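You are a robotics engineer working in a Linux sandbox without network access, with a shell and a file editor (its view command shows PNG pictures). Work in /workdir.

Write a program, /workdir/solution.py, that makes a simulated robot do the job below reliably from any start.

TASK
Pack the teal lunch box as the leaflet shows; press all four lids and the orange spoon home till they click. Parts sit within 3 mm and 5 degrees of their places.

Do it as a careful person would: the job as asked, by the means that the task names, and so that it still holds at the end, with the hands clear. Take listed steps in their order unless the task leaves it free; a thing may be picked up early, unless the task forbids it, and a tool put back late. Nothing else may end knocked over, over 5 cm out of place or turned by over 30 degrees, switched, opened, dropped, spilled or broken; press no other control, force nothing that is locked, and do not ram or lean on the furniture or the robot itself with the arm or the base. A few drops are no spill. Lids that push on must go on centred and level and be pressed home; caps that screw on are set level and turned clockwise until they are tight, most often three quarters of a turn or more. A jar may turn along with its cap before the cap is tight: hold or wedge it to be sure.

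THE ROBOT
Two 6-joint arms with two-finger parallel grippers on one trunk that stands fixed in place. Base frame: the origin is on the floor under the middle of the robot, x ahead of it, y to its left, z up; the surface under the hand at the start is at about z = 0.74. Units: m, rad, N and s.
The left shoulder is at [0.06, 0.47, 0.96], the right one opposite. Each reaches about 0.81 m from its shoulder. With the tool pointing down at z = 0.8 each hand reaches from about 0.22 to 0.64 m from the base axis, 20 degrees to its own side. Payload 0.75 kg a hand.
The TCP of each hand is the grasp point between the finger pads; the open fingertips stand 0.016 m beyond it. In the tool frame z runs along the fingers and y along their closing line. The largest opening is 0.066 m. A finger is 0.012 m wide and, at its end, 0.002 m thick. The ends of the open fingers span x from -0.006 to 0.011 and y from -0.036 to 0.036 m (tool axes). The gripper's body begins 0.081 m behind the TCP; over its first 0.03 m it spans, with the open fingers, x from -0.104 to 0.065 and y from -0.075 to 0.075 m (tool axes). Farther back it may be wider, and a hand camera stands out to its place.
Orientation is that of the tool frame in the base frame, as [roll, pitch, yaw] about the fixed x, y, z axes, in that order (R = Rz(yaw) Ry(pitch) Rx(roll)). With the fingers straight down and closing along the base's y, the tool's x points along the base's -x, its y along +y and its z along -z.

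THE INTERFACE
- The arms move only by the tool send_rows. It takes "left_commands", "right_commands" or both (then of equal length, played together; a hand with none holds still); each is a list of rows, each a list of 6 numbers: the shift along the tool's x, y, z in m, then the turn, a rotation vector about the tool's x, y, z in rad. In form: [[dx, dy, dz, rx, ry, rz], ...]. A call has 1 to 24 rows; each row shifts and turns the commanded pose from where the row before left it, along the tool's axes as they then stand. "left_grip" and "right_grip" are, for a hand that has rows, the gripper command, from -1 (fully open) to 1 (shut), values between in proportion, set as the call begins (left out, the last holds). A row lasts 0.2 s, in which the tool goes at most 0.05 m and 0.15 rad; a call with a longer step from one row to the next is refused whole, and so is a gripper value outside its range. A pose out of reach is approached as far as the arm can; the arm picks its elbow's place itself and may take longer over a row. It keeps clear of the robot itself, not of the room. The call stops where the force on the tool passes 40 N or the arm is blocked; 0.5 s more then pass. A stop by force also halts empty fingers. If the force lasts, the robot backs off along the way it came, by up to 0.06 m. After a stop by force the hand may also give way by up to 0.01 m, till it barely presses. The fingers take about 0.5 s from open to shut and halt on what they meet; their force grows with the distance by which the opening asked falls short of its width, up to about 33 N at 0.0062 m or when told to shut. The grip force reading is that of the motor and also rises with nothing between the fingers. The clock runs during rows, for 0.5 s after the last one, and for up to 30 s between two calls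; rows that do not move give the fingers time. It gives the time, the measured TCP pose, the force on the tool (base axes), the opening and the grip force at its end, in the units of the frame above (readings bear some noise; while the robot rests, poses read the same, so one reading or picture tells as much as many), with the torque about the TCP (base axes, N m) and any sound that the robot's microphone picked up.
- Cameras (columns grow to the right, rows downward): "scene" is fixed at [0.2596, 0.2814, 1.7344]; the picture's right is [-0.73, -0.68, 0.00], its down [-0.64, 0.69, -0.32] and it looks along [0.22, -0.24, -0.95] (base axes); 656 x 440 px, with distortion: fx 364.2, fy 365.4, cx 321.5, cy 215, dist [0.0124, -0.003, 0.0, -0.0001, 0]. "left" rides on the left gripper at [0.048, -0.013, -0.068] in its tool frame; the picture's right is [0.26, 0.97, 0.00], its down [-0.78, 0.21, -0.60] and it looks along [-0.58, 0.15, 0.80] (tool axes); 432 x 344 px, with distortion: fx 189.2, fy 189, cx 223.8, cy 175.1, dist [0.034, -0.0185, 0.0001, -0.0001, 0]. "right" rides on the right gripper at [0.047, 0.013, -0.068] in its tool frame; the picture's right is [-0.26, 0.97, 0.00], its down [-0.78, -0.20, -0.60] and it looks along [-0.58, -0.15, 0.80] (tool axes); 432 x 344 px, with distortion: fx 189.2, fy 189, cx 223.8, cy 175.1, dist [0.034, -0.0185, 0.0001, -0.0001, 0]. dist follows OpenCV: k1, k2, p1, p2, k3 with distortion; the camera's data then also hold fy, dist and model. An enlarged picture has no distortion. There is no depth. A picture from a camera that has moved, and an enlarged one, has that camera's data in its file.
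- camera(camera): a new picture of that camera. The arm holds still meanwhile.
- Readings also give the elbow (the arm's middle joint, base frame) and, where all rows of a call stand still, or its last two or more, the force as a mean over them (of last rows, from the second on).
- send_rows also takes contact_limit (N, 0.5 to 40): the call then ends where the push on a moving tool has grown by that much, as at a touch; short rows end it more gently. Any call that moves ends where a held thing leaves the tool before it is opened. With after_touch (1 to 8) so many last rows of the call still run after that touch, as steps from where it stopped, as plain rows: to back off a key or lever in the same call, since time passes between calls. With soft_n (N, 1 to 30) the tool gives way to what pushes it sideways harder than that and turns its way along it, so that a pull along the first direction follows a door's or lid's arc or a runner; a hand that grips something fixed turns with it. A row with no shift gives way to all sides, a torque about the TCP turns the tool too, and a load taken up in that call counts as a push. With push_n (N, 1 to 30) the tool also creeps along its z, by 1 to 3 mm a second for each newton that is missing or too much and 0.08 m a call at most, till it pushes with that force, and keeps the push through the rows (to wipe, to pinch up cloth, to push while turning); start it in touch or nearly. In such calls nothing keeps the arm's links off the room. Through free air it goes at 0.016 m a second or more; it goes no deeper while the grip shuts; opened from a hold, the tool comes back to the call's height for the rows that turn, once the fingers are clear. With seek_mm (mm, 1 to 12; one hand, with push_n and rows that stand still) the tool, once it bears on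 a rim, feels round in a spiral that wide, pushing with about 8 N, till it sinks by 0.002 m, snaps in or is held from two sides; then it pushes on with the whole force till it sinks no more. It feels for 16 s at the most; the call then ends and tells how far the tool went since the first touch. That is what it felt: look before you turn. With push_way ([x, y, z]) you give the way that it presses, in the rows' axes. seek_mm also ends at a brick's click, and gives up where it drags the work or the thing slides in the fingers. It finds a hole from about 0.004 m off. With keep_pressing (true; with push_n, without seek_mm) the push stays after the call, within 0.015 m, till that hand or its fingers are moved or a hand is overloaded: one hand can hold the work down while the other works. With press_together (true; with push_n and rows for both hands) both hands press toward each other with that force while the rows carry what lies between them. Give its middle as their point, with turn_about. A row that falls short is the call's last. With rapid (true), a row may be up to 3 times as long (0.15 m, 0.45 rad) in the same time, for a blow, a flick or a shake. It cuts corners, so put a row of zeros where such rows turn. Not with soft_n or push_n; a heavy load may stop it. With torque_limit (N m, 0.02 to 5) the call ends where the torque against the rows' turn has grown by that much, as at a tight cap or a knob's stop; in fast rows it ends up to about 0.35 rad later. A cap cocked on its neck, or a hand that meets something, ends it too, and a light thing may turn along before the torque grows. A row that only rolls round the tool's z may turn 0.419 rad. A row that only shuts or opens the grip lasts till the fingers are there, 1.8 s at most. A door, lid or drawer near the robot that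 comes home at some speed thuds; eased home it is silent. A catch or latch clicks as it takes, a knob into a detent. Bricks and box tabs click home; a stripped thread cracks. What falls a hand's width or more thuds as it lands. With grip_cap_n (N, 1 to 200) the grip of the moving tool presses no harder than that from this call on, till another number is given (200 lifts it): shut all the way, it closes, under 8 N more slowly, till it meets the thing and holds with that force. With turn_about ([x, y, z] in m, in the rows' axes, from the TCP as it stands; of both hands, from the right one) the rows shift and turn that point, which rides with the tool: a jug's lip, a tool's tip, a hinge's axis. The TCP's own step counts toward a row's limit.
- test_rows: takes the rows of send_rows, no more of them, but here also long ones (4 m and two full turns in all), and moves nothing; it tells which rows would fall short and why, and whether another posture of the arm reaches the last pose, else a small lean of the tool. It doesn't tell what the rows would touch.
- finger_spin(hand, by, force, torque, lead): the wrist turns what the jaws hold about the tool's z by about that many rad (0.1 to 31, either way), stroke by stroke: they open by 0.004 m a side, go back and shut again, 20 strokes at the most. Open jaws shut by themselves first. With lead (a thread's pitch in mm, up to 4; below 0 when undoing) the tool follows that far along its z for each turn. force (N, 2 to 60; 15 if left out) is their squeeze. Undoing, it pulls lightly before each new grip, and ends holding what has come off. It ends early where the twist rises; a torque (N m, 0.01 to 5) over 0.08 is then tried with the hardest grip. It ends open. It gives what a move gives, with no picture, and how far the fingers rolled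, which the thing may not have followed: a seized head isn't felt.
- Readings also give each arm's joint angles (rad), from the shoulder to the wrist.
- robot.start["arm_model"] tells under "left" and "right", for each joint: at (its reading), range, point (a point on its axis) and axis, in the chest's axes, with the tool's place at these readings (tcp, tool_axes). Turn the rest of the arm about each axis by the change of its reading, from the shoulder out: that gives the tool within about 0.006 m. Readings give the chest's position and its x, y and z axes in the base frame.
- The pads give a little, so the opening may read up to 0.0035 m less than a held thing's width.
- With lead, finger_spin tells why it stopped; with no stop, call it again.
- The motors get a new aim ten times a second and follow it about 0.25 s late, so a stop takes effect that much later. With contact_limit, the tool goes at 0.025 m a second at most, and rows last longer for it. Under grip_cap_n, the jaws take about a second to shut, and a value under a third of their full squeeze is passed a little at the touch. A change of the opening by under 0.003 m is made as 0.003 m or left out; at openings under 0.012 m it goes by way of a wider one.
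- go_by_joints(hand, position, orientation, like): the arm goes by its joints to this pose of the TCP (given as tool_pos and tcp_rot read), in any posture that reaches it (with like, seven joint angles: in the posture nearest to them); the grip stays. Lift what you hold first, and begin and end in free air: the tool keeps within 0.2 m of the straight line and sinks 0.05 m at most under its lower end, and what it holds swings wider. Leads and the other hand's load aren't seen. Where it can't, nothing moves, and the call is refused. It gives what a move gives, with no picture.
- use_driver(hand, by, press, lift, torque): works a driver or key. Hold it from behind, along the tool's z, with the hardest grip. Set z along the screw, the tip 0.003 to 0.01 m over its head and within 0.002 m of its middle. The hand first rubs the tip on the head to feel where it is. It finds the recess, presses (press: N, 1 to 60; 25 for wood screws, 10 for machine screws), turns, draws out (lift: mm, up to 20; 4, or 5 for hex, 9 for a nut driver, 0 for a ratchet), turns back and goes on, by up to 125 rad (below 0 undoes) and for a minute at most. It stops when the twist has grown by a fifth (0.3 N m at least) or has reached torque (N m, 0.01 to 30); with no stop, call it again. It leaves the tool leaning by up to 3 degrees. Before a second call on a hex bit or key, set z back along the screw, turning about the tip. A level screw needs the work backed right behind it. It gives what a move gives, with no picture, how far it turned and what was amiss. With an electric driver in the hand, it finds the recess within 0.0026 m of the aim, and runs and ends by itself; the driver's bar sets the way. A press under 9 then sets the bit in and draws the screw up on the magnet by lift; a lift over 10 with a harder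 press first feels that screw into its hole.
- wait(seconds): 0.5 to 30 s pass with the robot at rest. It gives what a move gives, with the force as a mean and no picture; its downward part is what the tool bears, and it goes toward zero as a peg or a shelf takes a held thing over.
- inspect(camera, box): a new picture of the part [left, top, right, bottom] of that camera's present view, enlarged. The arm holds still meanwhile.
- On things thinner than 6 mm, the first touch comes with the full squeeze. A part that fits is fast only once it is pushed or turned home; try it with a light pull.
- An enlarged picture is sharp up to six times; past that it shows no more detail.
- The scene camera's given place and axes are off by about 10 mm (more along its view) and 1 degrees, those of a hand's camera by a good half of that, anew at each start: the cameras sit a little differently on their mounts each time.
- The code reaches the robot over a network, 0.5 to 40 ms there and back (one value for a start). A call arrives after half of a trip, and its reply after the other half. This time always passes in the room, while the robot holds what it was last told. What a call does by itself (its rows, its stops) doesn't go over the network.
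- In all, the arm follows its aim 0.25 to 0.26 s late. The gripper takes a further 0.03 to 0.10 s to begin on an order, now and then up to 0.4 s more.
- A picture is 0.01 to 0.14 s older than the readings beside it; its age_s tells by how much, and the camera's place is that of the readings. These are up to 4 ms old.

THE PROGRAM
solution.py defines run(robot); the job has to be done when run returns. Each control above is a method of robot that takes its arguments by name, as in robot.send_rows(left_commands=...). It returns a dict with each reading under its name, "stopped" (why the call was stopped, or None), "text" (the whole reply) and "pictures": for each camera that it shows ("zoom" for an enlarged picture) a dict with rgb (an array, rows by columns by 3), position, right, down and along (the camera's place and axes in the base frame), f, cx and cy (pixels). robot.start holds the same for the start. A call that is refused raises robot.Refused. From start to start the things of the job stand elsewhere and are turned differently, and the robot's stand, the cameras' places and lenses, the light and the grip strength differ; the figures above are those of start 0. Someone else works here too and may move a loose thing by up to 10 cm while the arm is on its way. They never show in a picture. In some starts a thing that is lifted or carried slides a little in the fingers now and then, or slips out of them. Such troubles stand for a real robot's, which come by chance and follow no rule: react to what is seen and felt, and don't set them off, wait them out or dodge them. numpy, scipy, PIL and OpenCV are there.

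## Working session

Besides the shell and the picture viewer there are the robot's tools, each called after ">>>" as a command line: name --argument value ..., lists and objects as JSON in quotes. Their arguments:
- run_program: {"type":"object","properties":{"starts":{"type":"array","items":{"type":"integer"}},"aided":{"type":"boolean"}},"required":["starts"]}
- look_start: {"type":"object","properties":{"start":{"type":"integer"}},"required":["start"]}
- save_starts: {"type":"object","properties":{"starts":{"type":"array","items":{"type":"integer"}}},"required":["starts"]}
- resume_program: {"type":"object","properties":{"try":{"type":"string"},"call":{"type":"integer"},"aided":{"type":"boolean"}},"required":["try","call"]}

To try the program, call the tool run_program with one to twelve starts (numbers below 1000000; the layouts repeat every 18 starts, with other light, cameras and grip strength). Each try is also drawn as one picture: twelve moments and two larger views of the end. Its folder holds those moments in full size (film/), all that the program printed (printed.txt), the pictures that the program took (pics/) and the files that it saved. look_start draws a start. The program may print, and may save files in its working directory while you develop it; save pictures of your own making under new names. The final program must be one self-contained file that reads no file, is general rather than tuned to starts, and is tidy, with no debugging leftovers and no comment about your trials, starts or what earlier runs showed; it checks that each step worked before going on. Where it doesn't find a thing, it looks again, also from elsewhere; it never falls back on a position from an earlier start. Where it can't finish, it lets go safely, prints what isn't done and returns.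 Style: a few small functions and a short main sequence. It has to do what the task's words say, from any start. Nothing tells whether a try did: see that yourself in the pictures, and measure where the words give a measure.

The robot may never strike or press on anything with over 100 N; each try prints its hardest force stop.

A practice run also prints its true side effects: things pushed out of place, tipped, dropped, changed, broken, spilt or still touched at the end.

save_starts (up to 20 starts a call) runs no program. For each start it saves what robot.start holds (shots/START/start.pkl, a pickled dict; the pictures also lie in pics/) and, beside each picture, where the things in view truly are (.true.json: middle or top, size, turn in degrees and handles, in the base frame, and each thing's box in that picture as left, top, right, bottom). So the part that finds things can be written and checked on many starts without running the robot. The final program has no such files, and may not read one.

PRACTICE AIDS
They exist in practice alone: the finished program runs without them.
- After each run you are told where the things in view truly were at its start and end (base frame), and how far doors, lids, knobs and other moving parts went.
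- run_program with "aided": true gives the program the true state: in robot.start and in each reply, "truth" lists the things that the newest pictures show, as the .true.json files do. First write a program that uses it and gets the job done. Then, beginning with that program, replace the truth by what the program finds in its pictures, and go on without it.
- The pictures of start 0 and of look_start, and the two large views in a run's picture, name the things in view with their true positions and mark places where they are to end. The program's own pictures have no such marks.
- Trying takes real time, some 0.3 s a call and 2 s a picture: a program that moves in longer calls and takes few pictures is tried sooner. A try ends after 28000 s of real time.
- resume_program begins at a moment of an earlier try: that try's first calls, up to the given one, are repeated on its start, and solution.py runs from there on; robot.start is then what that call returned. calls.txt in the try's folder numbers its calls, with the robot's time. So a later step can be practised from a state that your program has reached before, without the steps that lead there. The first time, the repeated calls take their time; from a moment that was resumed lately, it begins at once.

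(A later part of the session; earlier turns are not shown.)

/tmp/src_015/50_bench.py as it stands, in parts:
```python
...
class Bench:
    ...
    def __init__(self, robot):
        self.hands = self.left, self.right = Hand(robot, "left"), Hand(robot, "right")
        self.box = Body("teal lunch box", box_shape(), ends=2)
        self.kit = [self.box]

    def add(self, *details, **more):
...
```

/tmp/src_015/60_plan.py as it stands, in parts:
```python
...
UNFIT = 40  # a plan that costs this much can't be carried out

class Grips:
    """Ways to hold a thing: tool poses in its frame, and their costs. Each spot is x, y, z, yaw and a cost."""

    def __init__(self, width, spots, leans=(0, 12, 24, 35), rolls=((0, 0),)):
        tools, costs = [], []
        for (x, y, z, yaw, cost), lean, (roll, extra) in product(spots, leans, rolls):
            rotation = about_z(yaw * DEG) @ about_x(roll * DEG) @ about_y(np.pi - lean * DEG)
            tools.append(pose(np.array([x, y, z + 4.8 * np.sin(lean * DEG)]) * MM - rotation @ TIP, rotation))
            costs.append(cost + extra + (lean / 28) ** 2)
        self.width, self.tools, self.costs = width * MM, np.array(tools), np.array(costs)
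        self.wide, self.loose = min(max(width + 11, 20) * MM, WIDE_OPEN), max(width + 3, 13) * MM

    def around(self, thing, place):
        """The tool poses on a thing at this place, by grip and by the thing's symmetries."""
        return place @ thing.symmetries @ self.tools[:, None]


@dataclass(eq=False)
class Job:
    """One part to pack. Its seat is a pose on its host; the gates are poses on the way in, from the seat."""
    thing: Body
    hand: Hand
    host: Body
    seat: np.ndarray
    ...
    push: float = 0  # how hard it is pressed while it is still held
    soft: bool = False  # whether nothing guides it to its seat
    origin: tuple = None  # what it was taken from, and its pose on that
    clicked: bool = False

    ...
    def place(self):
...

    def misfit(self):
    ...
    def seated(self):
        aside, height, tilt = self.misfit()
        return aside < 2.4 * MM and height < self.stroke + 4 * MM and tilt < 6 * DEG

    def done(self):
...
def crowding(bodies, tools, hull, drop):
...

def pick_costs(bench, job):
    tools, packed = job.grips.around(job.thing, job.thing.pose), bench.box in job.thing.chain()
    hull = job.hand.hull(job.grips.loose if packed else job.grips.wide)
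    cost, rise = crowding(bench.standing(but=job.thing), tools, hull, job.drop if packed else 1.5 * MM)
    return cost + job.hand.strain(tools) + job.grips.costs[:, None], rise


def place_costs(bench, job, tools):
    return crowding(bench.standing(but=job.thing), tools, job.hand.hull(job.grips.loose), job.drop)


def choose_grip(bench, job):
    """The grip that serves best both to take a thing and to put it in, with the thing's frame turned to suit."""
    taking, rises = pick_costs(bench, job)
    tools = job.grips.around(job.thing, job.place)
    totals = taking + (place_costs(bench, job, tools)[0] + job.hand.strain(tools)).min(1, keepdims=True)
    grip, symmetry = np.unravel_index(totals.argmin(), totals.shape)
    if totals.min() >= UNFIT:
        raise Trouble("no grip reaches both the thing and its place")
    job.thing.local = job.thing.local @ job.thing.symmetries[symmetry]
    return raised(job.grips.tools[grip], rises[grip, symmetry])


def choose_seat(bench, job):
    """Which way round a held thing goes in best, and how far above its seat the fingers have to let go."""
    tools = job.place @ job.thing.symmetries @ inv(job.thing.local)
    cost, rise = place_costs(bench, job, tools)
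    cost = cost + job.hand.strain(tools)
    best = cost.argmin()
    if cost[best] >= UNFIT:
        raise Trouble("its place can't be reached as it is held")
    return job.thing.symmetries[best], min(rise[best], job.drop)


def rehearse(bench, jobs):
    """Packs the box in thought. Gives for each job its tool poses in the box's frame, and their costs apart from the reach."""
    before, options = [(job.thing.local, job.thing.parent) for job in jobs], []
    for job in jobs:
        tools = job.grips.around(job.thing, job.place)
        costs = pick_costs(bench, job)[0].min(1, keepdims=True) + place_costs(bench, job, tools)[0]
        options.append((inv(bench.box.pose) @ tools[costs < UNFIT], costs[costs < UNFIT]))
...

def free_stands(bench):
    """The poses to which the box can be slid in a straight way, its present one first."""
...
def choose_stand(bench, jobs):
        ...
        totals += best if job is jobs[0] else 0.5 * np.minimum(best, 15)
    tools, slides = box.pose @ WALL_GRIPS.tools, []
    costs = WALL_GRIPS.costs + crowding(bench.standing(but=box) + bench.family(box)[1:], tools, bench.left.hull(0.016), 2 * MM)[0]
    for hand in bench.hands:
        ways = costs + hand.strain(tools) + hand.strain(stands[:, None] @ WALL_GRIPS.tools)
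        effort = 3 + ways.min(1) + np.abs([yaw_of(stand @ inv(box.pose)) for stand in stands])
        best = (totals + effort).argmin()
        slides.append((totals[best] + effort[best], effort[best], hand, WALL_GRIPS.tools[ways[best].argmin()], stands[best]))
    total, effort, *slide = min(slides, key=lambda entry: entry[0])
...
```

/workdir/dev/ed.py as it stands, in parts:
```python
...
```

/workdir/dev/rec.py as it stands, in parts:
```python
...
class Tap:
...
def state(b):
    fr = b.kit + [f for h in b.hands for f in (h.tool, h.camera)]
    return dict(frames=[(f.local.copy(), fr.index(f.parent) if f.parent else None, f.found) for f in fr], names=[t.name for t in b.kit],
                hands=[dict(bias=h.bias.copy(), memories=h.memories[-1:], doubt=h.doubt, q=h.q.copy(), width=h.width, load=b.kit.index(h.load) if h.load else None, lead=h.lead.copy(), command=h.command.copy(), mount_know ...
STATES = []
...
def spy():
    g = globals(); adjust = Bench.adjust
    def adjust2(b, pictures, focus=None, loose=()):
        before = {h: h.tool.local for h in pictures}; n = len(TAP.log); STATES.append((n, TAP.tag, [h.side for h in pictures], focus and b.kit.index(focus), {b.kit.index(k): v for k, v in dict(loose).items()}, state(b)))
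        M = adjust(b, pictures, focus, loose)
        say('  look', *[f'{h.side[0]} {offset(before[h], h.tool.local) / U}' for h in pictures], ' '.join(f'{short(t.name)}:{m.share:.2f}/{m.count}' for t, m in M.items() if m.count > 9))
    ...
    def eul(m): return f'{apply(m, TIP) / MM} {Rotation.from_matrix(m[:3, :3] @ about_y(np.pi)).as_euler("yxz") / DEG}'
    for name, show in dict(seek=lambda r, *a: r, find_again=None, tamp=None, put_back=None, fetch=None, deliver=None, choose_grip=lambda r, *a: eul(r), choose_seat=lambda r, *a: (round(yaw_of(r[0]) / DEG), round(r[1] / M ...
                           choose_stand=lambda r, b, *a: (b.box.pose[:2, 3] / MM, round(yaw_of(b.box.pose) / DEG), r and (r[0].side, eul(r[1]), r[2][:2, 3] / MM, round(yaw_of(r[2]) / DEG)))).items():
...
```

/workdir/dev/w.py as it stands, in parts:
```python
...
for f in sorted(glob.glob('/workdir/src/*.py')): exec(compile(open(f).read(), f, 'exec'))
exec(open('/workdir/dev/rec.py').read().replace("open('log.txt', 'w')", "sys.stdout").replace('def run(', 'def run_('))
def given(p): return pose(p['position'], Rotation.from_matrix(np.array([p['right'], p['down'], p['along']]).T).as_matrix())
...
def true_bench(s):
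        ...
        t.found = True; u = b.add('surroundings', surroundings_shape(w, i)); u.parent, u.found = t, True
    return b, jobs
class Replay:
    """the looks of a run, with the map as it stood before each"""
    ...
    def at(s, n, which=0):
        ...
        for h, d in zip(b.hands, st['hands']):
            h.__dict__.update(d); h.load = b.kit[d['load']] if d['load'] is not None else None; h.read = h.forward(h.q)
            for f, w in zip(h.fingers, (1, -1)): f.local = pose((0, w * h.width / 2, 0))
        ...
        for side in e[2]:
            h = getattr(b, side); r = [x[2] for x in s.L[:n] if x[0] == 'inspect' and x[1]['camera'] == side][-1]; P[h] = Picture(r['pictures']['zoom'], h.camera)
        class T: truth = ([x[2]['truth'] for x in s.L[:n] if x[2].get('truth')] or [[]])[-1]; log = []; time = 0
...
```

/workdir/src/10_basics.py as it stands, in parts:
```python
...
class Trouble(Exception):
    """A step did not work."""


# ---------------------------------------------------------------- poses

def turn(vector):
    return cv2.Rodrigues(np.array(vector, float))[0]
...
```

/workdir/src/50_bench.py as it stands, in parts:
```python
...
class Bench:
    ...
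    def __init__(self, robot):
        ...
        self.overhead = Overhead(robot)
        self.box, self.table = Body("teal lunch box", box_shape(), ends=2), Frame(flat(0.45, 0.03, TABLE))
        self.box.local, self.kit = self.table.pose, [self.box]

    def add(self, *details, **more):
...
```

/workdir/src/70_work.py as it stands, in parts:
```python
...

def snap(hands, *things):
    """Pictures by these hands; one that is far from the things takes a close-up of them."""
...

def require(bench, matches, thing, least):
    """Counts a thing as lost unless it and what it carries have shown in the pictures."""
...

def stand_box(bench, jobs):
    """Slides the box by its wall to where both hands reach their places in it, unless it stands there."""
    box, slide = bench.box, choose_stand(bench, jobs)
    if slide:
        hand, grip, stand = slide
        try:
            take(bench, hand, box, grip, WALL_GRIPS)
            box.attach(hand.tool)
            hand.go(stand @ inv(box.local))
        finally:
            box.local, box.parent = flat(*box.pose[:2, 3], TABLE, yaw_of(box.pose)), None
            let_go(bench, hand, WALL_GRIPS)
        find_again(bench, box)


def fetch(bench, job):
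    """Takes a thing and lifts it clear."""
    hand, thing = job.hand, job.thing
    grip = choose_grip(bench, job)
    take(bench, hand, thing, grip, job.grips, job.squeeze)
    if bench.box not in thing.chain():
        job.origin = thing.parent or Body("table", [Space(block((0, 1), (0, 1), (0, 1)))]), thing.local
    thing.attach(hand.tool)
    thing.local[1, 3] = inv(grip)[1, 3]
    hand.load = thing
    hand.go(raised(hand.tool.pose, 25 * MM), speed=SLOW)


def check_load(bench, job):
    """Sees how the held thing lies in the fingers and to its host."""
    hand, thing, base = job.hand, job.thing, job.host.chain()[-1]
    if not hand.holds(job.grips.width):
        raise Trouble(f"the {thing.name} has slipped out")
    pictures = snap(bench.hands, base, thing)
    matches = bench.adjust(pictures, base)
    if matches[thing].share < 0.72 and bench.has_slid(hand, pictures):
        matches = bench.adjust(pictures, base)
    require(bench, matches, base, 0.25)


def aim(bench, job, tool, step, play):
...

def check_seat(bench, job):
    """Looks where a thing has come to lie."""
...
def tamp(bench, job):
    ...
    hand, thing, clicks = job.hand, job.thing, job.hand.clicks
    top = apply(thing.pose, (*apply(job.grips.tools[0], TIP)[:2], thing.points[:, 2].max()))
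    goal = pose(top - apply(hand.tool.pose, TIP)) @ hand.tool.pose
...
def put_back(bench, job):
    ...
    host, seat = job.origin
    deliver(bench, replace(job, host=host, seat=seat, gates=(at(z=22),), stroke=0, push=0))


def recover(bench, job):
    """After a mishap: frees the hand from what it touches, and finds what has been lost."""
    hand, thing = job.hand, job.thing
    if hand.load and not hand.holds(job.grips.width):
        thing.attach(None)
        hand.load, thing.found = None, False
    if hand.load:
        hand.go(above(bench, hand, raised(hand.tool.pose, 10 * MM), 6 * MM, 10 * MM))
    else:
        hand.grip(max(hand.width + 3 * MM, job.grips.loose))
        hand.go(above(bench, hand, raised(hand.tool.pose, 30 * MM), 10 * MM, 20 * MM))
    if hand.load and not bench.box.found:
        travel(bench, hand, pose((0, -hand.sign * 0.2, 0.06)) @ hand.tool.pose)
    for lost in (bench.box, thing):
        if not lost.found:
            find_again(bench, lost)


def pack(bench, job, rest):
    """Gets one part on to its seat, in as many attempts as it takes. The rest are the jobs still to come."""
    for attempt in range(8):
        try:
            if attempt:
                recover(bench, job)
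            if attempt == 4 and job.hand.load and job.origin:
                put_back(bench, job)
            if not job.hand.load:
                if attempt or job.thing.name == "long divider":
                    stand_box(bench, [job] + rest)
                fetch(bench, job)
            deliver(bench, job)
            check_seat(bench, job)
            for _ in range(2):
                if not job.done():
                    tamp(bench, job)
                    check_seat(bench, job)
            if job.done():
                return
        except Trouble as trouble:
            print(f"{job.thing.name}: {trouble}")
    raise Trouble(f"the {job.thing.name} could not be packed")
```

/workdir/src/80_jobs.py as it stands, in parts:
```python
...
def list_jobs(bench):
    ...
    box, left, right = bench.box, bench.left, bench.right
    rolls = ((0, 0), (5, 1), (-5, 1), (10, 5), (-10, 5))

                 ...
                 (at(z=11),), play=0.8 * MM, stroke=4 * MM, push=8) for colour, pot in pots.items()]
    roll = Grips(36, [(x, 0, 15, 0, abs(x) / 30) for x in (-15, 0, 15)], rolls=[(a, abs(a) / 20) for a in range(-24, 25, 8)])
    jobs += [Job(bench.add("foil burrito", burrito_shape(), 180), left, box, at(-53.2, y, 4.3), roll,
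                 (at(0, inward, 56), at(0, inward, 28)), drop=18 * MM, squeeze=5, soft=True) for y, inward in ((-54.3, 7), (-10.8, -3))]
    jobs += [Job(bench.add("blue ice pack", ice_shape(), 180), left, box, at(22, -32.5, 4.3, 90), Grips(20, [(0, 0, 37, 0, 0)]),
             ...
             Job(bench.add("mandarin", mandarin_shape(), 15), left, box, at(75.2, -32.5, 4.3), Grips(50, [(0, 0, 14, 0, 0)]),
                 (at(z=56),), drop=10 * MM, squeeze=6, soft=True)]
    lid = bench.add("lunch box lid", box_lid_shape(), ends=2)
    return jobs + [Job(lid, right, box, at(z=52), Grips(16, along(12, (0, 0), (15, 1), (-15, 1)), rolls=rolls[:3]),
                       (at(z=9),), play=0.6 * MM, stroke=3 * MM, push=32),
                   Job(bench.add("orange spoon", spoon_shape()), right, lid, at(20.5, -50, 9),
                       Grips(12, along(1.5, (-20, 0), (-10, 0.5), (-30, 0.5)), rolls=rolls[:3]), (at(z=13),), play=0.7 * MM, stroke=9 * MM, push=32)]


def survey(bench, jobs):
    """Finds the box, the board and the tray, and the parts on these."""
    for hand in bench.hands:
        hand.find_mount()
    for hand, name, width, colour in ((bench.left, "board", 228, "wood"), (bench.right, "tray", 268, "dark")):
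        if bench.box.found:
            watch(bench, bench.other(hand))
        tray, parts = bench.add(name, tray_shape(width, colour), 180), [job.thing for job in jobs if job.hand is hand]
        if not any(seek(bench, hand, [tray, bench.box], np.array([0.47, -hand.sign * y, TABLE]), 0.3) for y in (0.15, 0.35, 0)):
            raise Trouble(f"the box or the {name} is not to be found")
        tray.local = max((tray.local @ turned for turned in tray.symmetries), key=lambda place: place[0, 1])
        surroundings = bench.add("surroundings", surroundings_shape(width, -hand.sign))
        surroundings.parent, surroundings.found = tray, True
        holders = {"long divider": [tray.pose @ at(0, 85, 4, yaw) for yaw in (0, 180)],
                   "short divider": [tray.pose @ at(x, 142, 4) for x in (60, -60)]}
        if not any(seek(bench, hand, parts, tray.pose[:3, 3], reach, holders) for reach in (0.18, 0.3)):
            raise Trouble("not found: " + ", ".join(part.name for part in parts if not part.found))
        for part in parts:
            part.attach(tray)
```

```bash
cd /workdir; ./p <<'EOF'
from ed import *
edit('src/50_bench.py', '''        self.box, self.table = Body("teal lunch box", box_shape(), ends=2), Frame(flat(0.45, 0.03, TABLE))
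        self.box.local, self.kit = self.table.pose, [self.box]
''', '''        self.box = Body("teal lunch box", box_shape(), ends=2)
        self.box.local, self.kit, self.trays = flat(0.45, 0.03, TABLE), [self.box], []
''')
swap('src/60_plan.py', 'class Grips:', '@dataclass', '''class Grips:
    """Ways to hold a thing: tool poses in its frame, by spot and lean and then by roll. Each spot is x, y, z, yaw and a cost.

    Whatever the roll with which it was taken, a flat thing ends square to the pads, and a round one may go in with any.
    """

    def __init__(self, width, spots, leans=(0, 12, 24, 35), rolls=((0, 0),), is_round=False):
        tools, costs = [], []
        for (x, y, z, yaw, cost), lean, (roll, extra) in product(spots, leans, rolls):
            rotation = about_z(yaw * DEG) @ about_x(roll * DEG) @ about_y(np.pi - lean * DEG)
            tools.append(pose(np.array([x, y, z + 4.8 * np.sin(lean * DEG)]) * MM - rotation @ TIP, rotation))
            costs.append(cost + extra + (lean / 28) ** 2)
        self.tools, self.costs = np.reshape(tools, (-1, len(rolls), 4, 4)), np.reshape(costs, (-1, len(rolls)))
        self.held = self.tools if is_round else self.tools[:, :1]
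        self.width, self.wide, self.loose = width * MM, min(max(width + 11, 20) * MM, WIDE_OPEN), max(width + 3, 13) * MM


def around(tools, thing, place):
    """Those tool poses on a thing at this place, for each of its symmetries."""
    return place @ thing.symmetries @ tools[..., None, :, :]


''')
edit('src/60_plan.py', '''    soft: bool = False  # whether nothing guides it to its seat
''', '''    soft: bool = False  # whether nothing guides it to its seat
    covers: bool = False  # whether it hides its seat from the cameras
''', '''        return aside < 2.4 * MM and height < self.stroke + 4 * MM and tilt < 6 * DEG''',
'''        return aside < (2.5 if self.soft else 4.5) * MM and height < self.stroke + 3.5 * MM and tilt < 6 * DEG''')
swap('src/60_plan.py', 'def pick_costs(', 'def free_stands(', '''def pick_costs(bench, job):
    tools, packed = around(job.grips.tools, job.thing, job.thing.pose), bench.box in job.thing.chain()
    hull = job.hand.hull(job.grips.loose if packed else job.grips.wide)
    cost, rise = crowding(bench.standing(but=job.thing), tools, hull, job.drop if packed else 1.5 * MM)
    return cost + job.hand.strain(tools) + job.grips.costs[..., None], rise


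def place_costs(bench, job, tools, leeway=0):
    return crowding(bench.standing(but=job.thing), tools, job.hand.hull(job.grips.loose), job.drop + leeway)


def choose_grip(bench, job):
    """The grip that serves best both to take a thing and to put it in, and how it then holds the thing."""
    grips, (taking, rises) = job.grips, pick_costs(bench, job)
    tools = around(grips.held, job.thing, job.place)
    placing = (place_costs(bench, job, tools)[0] + job.hand.strain(tools)).min(2) + 0.3 * grips.costs[:, :tools.shape[1]]
    totals = taking + placing.min(1)[:, None, None]
    best = grip, roll, symmetry = np.unravel_index(totals.argmin(), totals.shape)
    if totals[best] >= UNFIT:
        raise Trouble("no grip reaches both the thing and its place")
    job.thing.local = job.thing.local @ job.thing.symmetries[symmetry]
    return raised(grips.tools[grip, roll], rises[best]), raised(grips.held[grip, placing[grip].argmin()], rises[best])


def choose_seat(bench, job):
    """Which way round a held thing goes in best, and how far above its seat the fingers have to let go."""
    tools = around(inv(job.thing.local), job.thing, job.place)
    cost, rise = place_costs(bench, job, tools, 3 * MM)
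    cost = cost + np.minimum(job.hand.strain(tools), 3 * job.hand.strain(pose((-8 * MM, 0, 0)) @ tools))
    best = cost.argmin()
    if cost[best] >= UNFIT:
        raise BadHold("its place can't be reached as it is held")
    return job.thing.symmetries[best], rise[best]


def rehearse(bench, jobs):
    """Packs the box in thought. Gives for each job its tool poses in the box's frame, and their costs apart from the reach."""
    before, options = [(job.thing.local, job.thing.parent) for job in jobs], []
    for job in jobs:
        tools = around(job.grips.held, job.thing, job.place)
        costs = pick_costs(bench, job)[0].min((1, 2), keepdims=True) + place_costs(bench, job, tools)[0]
        options.append((inv(bench.box.pose) @ tools[costs < UNFIT], costs[costs < UNFIT]))
        job.thing.local, job.thing.parent = job.seat, job.host
    for job, (local, parent) in zip(jobs, before):
        job.thing.local, job.thing.parent = local, parent
    return options


''')
edit('src/60_plan.py', '''    tools, slides = box.pose @ WALL_GRIPS.tools, []
    costs = WALL_GRIPS.costs + crowding(bench.standing(but=box) + bench.family(box)[1:], tools, bench.left.hull(0.016), 2 * MM)[0]
    for hand in bench.hands:
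        ways = costs + hand.strain(tools) + hand.strain(stands[:, None] @ WALL_GRIPS.tools)
''', '''    grips, others, slides = WALL_GRIPS.tools[:, 0], [thing for thing in bench.standing() if thing is not box], []
    costs = WALL_GRIPS.costs[:, 0] + crowding(others, box.pose @ grips, bench.left.hull(0.016), 2 * MM)[0]
    for hand in bench.hands:
        ways = costs + hand.strain(box.pose @ grips) + hand.strain(stands[:, None] @ grips)
''', 'WALL_GRIPS.tools[ways[best].argmin()]', 'grips[ways[best].argmin()]')
edit('src/10_basics.py', '''    """A step did not work."""
''', '''    """A step did not work."""


class BadHold(Trouble):
    """A thing has to be set down and taken anew."""
''')
swap('src/70_work.py', 'def snap(', 'def require(', '''def snap(eyes, *things):
    """Pictures by these eyes; one that is far from the things takes a close-up of them."""
    points = np.vstack([apply(thing.pose, thing.points) for thing in things])
    return {eye: eye.picture(points if norm(points.mean(0) - eye.tool.pose[:3, 3]) > 0.2 else None) for eye in eyes}


def watch(bench, hand):
    """Takes an empty hand aside, to where its camera has the box in view."""
    goal = hand.view(bench.box.pose[:3, 3] + (0, 0, 0.12), 0.39, 29)
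    if not hand.load and norm(offset(hand.tool.pose, goal)[:3]) > 0.04:
        travel(bench, hand, goal)
        if bench.box.found:
            bench.adjust(snap([hand], bench.box), bench.box)


def viewpoints(bench, middle):
    """Gives one eye after another that has middle in view: the overhead one, then the nearer empty hand from several sides."""
    for hand in bench.hands:
        watch(bench, hand)
    yield bench.overhead
    hand = min(bench.hands, key=lambda hand: norm(hand.shoulder - middle) + (hand.load is not None))
    hand.grip(WIDE_OPEN)
    for view in VIEWS:
        travel(bench, hand, hand.view(middle, *view))
        yield hand


def seek(bench, things, middle, reach, holders=()):
    """Looks for things around middle from one viewpoint after another. Holders gives likely places, by a thing's name."""
    for eye in viewpoints(bench, middle):
        pictures = {eye: eye.picture(middle + grid((reach, reach, 0), reach) * (1 + things[0].radius / reach))}
        bench.adjust(pictures)
        for thing in [thing for thing in things if not thing.found]:
            likely = [place for place in dict(holders).get(thing.name, ()) if len(bench.vacant(thing, place[None, :3, 3]))]
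            if not bench.choose(thing, pictures, likely, STANDING, 0.4):
                bench.choose(thing, pictures, bench.candidates(thing, pictures[eye], middle, reach))
            if thing.found and thing.radius > 0.1:
                bench.adjust(pictures, loose={thing: STANDING if likely else ROUGH})
        if all(thing.found for thing in things):
            return True
    return False


def find_again(bench, thing):
    """Looks for a thing that is not where the map has it: nearby first, then farther around."""
    thing.attach(None)
    thing.found, middle, yaw = False, thing.pose[:3, 3] * (1, 1, 0) + (0, 0, TABLE), yaw_of(thing.pose)
    if not any(seek(bench, [thing], middle, reach) for reach in (0.13, 0.3)):
        raise Trouble(f"the {thing.name} is not to be found")
    if (thing.ends > 1 or thing in bench.trays) and np.cos(yaw_of(thing.pose) - yaw) < 0:
        thing.local = thing.local @ at(yaw=180)
    if thing not in [bench.box] + bench.trays:
        inside = (np.abs(inv(bench.box.pose) @ thing.pose)[:2, 3] < (0.11, 0.075)).all()
        thing.attach(bench.box if inside else min(bench.trays, key=lambda tray: norm((tray.pose - thing.pose)[:3, 3])))


def take_stock(bench):
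    """Looks from above whether all things are where the map has them, and finds those that aren't."""
    for hand in bench.hands:
        watch(bench, hand)
    for base in [bench.box] + bench.trays:
        pictures = snap([bench.overhead], base)
        matches = bench.adjust(pictures, base) if base.found else {}
        if total(matches, bench.family(base)).share < 0.35:
            find_again(bench, base)
            matches = bench.adjust(snap([bench.overhead], base), base)
        for thing in bench.family(base)[1:]:
            if thing in matches and matches[thing].count > 25 and matches[thing].share < 0.25 and base in bench.trays:
                thing.found = False
    for thing in bench.kit:
        if not thing.found:
            find_again(bench, thing)


''')
swap('src/70_work.py', 'def stand_box(', 'def check_seat(', '''def stand_box(bench, jobs):
    """Slides the box by its wall to where both hands reach their places in it, unless it stands there."""
    box, slide = bench.box, choose_stand(bench, jobs)
    if slide:
        hand, grip, stand = slide
        try:
            take(bench, hand, box, grip, WALL_GRIPS)
            box.attach(hand.tool)
            hand.go(stand @ inv(box.local))
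        finally:
            box.local, box.parent = flat(*box.pose[:2, 3], TABLE, yaw_of(box.pose)), None
            let_go(bench, hand, WALL_GRIPS)
        find_again(bench, box)


def fetch(bench, job):
    """Takes a thing and lifts it clear."""
    hand, thing = job.hand, job.thing
    grip, hold = choose_grip(bench, job)
    take(bench, hand, thing, grip, job.grips, job.squeeze)
    if bench.box not in thing.chain():
        job.origin = thing.parent, thing.local
    miss = apply(inv(hand.tool.pose) @ thing.pose @ grip, TIP) - TIP
    thing.local, thing.parent, hand.load = pose(miss * (1, 0, 1)) @ inv(hold), hand.tool, thing
    hand.go(raised(hand.tool.pose, 25 * MM), speed=SLOW)


def check_load(bench, job):
    """Sees how the held thing lies in the fingers and to its host. A host that it covers is taken as it was last seen."""
    hand, thing, base = job.hand, job.thing, job.host.chain()[-1]
    if not hand.holds(job.grips.width):
        raise Trouble(f"the {thing.name} has slipped out")
    pictures = snap([*bench.hands] + [bench.overhead] * job.covers, base, thing)
    fixed = [base, bench.other(hand), bench.overhead] * job.covers
    matches = bench.adjust(pictures, base, fixed=fixed)
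    if matches[thing].share < 0.7 and bench.has_slid(hand, pictures):
        matches = bench.adjust(pictures, base, fixed=fixed)
    require(bench, matches, base, 0.25)


def aim(bench, job, tool, step, play):
    """Brings the held thing to a step from its seat, and looks whether it is there."""
    hand = job.hand
    for _ in range(3):
        spot = apply(job.thing.local, job.thing.middle)
        hand.approach(above(bench, hand, raised(tool(step), 12 * MM), 4 * MM, 8 * MM), tool(step), spot, play)
        check_load(bench, job)
        if hand.miss(tool(step), spot) < 1.4 * play:
            break


def insert(bench, job):
    """Brings the held thing to its first gate, and lowers it through the others. Tells whether it has got to its seat."""
    hand, thing, (gate, *gates) = job.hand, job.thing, job.gates
    way_round, rise = choose_seat(bench, job)

    def tool(step):
        return job.place @ step @ way_round @ inv(thing.local)

    aim(bench, job, tool, raised(gate, (above(bench, hand, tool(gate), 6 * MM, 6 * MM) - tool(gate))[2, 3]), 2.5 * MM)
    aim(bench, job, tool, gate, job.play)
    spot = apply(thing.local, thing.middle)
    if job.soft:
        if not hand.lower(spot, *map(tool, gates), tool(pose((0, 0, rise + 3 * MM)))):
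            return False
        check_load(bench, job)
        hand.creep(tool(pose((0, 0, rise + 2 * MM))), spot, 1.2 * MM)
    hand.lower(spot, *map(tool, [] if job.soft else gates), tool(pose((0, 0, rise - 1.5 * MM))))
    check_load(bench, job)
    aside, height, tilt = job.misfit()
    return aside < 4.5 * MM and height < rise + job.stroke + 3.5 * MM and (tilt < 1.1 * DEG or not job.covers)


def deliver(bench, job):
    """Puts the held thing on its seat, and lets go."""
    hand, thing, clicks = job.hand, job.thing, job.hand.clicks
    watch(bench, bench.other(hand))
    if job.covers:
        require(bench, bench.adjust(snap([bench.other(hand), bench.overhead], job.host), job.host), job.host, 0.4)
    hover = job.place @ job.gates[0] @ choose_seat(bench, job)[0] @ inv(thing.local)
    travel(bench, hand, above(bench, hand, hover, 25 * MM, 25 * MM))
    check_load(bench, job)
    if not insert(bench, job):
        raise Trouble(f"the {thing.name} did not go down on to its seat")
    if job.push:
        hand.press(job.push, apply(thing.local, thing.middle))
    job.clicked = hand.clicks > clicks
    thing.attach(job.host)
    thing.local[2, 3] = job.seat[2, 3] + job.stroke * (not job.clicked)
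    let_go(bench, hand, job.grips)


''')
edit('src/70_work.py', 'apply(job.grips.tools[0], TIP)', 'apply(job.grips.tools[0, 0], TIP)', 'stroke=0, push=0))', 'stroke=0, push=0, covers=False))')
swap('src/70_work.py', 'def recover(', None, '''def recover(bench, job):
    """After a mishap: frees the hand from what it touches, and finds what has been lost."""
    hand, thing = job.hand, job.thing
    if hand.load and not hand.holds(job.grips.width):
        thing.attach(None)
        hand.load, thing.found = None, False
    if hand.load:
        hand.go(above(bench, hand, raised(hand.tool.pose, 10 * MM), 6 * MM, 10 * MM))
    else:
        hand.grip(max(hand.width + 3 * MM, job.grips.loose))
        hand.go(above(bench, hand, raised(hand.tool.pose, 30 * MM), 10 * MM, 20 * MM))
    lost = not all(other.found for other in bench.kit)
    if hand.load and (lost or job.covers):
        host, seat = job.origin
        travel(bench, hand, raised(pose((host.pose @ seat - thing.pose)[:3, 3]) @ hand.tool.pose, 0.07))
    if lost:
        take_stock(bench)


def pack(bench, job, rest):
    """Gets one part on to its seat, in as many attempts as it takes. The rest are the jobs still to come."""
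    bad_hold = False
    for attempt in range(9):
        try:
            if attempt:
                recover(bench, job)
            if job.hand.load and (bad_hold or attempt % 4 == 0):
                put_back(bench, job)
            if not job.hand.load:
                if attempt or bench.family(bench.box) == [bench.box]:
                    stand_box(bench, [job] + rest)
                fetch(bench, job)
            deliver(bench, job)
            check_seat(bench, job)
            for _ in range(2):
                if not job.done():
                    tamp(bench, job)
                    check_seat(bench, job)
            if job.done():
                return
        except Trouble as trouble:
            bad_hold = isinstance(trouble, BadHold)
            print(f"{job.thing.name}: {trouble}")
    raise Trouble(f"the {job.thing.name} could not be packed")
''')
edit('src/80_jobs.py', '''    rolls = ((0, 0), (5, 1), (-5, 1), (10, 5), (-10, 5))''', '''    rolls = ((0, 0), (5, 1), (-5, 1), (10, 4), (-10, 4), (16, 9), (-16, 9))''',
'''    roll = Grips(36, [(x, 0, 15, 0, abs(x) / 30) for x in (-15, 0, 15)], rolls=[(a, abs(a) / 20) for a in range(-24, 25, 8)])''',
'''    roll = Grips(36, [(x, 0, 15, 0, abs(x) / 3) for x in (0, -12, 12)], rolls=[(a, abs(a) / 20) for a in range(-24, 25, 8)], is_round=True)''',
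'squeeze=5, soft', 'squeeze=6, soft', 'stroke=3 * MM, push=32)', 'stroke=1 * MM, push=36, covers=True)', 'along(1.5, (-20', 'along(3, (-20')
swap('src/80_jobs.py', 'def survey(', None, '''def survey(bench, jobs):
    """Finds the box, the board and the tray, and the parts on these."""
    for hand in bench.hands:
        hand.find_mount()
        watch(bench, hand)
        if not hand.mount_known:
            hand.find_mount()
    if not any(seek(bench, [bench.box], bench.box.pose[:3, 3], reach) for reach in (0.16, 0.3)):
        raise Trouble("the box is not to be found")
    for hand, name, width, colour in ((bench.left, "board", 228, "wood"), (bench.right, "tray", 268, "dark")):
        tray, parts = bench.add(name, tray_shape(width, colour), 180), [job.thing for job in jobs if job.hand is hand]
        if not any(seek(bench, [tray], bench.box.pose[:3, 3] - (0.04, 0.28 * hand.sign, 0), reach) for reach in (0.12, 0.2)):
            raise Trouble(f"the {name} is not to be found")
        tray.local = max((tray.local @ turned for turned in tray.symmetries), key=lambda place: place[0, 1])
        bench.trays.append(tray)
        surroundings = bench.add("surroundings", surroundings_shape(width, -hand.sign))
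        surroundings.parent, surroundings.found = tray, True
        holders = {"long divider": [tray.pose @ at(0, 85, 4, yaw) for yaw in (0, 180)],
                   "short divider": [tray.pose @ at(x, 142, 4) for x in (60, -60)]}
        if not any(seek(bench, parts, tray.pose[:3, 3], reach, holders) for reach in (0.18, 0.3)):
            raise Trouble("not found: " + ", ".join(part.name for part in parts if not part.found))
        for part in parts:
            part.attach(tray)
    for hand in bench.hands:
        bench.adjust(snap([hand], bench.box))
''')
edit('src/70_work.py', 'middle + grid((reach, reach, 0), reach) * (1 + things[0].radius / reach))}', 'middle + grid((1, 1, 0), 1) * (reach + min(thing.radius for thing in things) / 2))}')
# logging hooks
edit('dev/rec.py', "fr = b.kit + [f for h in b.hands for f in (h.tool, h.camera)]", "fr = b.kit + [f for h in (*b.hands, b.overhead) for f in (h.tool, h.camera)]",
"names=[t.name for t in b.kit],", "names=[t.name for t in b.kit], over=b.overhead.doubt,",
"def adjust2(b, pictures, focus=None, loose=()):", "def adjust2(b, pictures, focus=None, loose=(), fixed=()):",
"M = adjust(b, pictures, focus, loose)", "M = adjust(b, pictures, focus, loose, fixed)",
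"choose_grip=lambda r, *a: eul(r)", "take_stock=None, choose_grip=lambda r, *a: (eul(r[0]), eul(r[1])[-16:])",
"load=b.kit.index(h.load) if h.load else None,", "load=b.kit.index(h.load) if h.load else None, arm=h.forearm.local,")
edit('dev/w.py', "fr = b.kit + [f for h in b.hands for f in (h.tool, h.camera)]", "fr = b.kit + [f for h in (*b.hands, b.overhead) for f in (h.tool, h.camera)]; b.overhead.doubt = st.get('over', 1); b.trays = [t for t in b.kit if t.name in ('board', 'tray')]",
"h.read = h.forward(h.q)", "h.read = h.forward(h.q); h.forearm.local = d.get('arm', h.forearm.local)", "h = getattr(b, side);", "h = getattr(b, side.replace('scene', 'overhead'));",
"    return b, jobs\nclass", "    b.trays = [board, tray]\n    return b, jobs\nclass")
EOF
cat > dev/e12.py <<'EOF'
def main(R):
    b = Bench(R); jobs = list_jobs(b); R.limit = 200
    survey(b, jobs)
    TAP.truth = R.start['truth']
    say('survey', *[f'{short(t.name)} {versus(b, t, b.box).split("map-true")[-1]}' for t in b.things()[1:-4]])
    tr = {x['name']: x for x in R.start['truth']}
    say('yaws', *[f'{short(t.name)} {wrap(yaw_of(t.pose) - tr[t.name]["yaw"] * DEG) / DEG:.0f}' for t in b.things() if t.ends > 1 or 'spoon' in t.name], (b.box.pose[:3, 3] - tr[b.box.name]['centre']) / MM)
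    take_stock(b)
EOF
./mk dev/e12.py; cat dev/smoke.py; python3 -m pyflakes solution.py 2>/dev/null | head
```

```text
# replays recorded replies (by kind of call) to solution.py, to catch crashes early
import pickle, os, sys, runpy
run = sys.argv[1]; L = pickle.load(open(f'/workdir/runs/{run}/log.pkl', 'rb')); N = int(sys.argv[2]) if len(sys.argv) > 2 else 30
d = '/tmp/smoke_start' + run.split('start')[-1]; os.makedirs(d, exist_ok=True); os.chdir(d)
class Done(Exception): pass
class R:
    start = L[0][2]; Refused = ValueError; i = 0
    def __getattr__(s, name):
        def f(**kw):
            side = kw.get('camera') or ('left' if 'left_commands' in kw else 'right')
            for k in range(s.i + 1, min(N, len(L))):
                if L[k][0] == name and (L[k][1].get('camera') == side or side + '_commands' in L[k][1]): s.i = k; return L[k][2]
            raise Done
        return f
try: runpy.run_path('/workdir/solution.py')['run'](R())
except Done: print('done')
if os.path.exists('log.txt'): print(''.join(l[:160].rstrip() + '\n' for l in open('log.txt').readlines()[-5:]))
```

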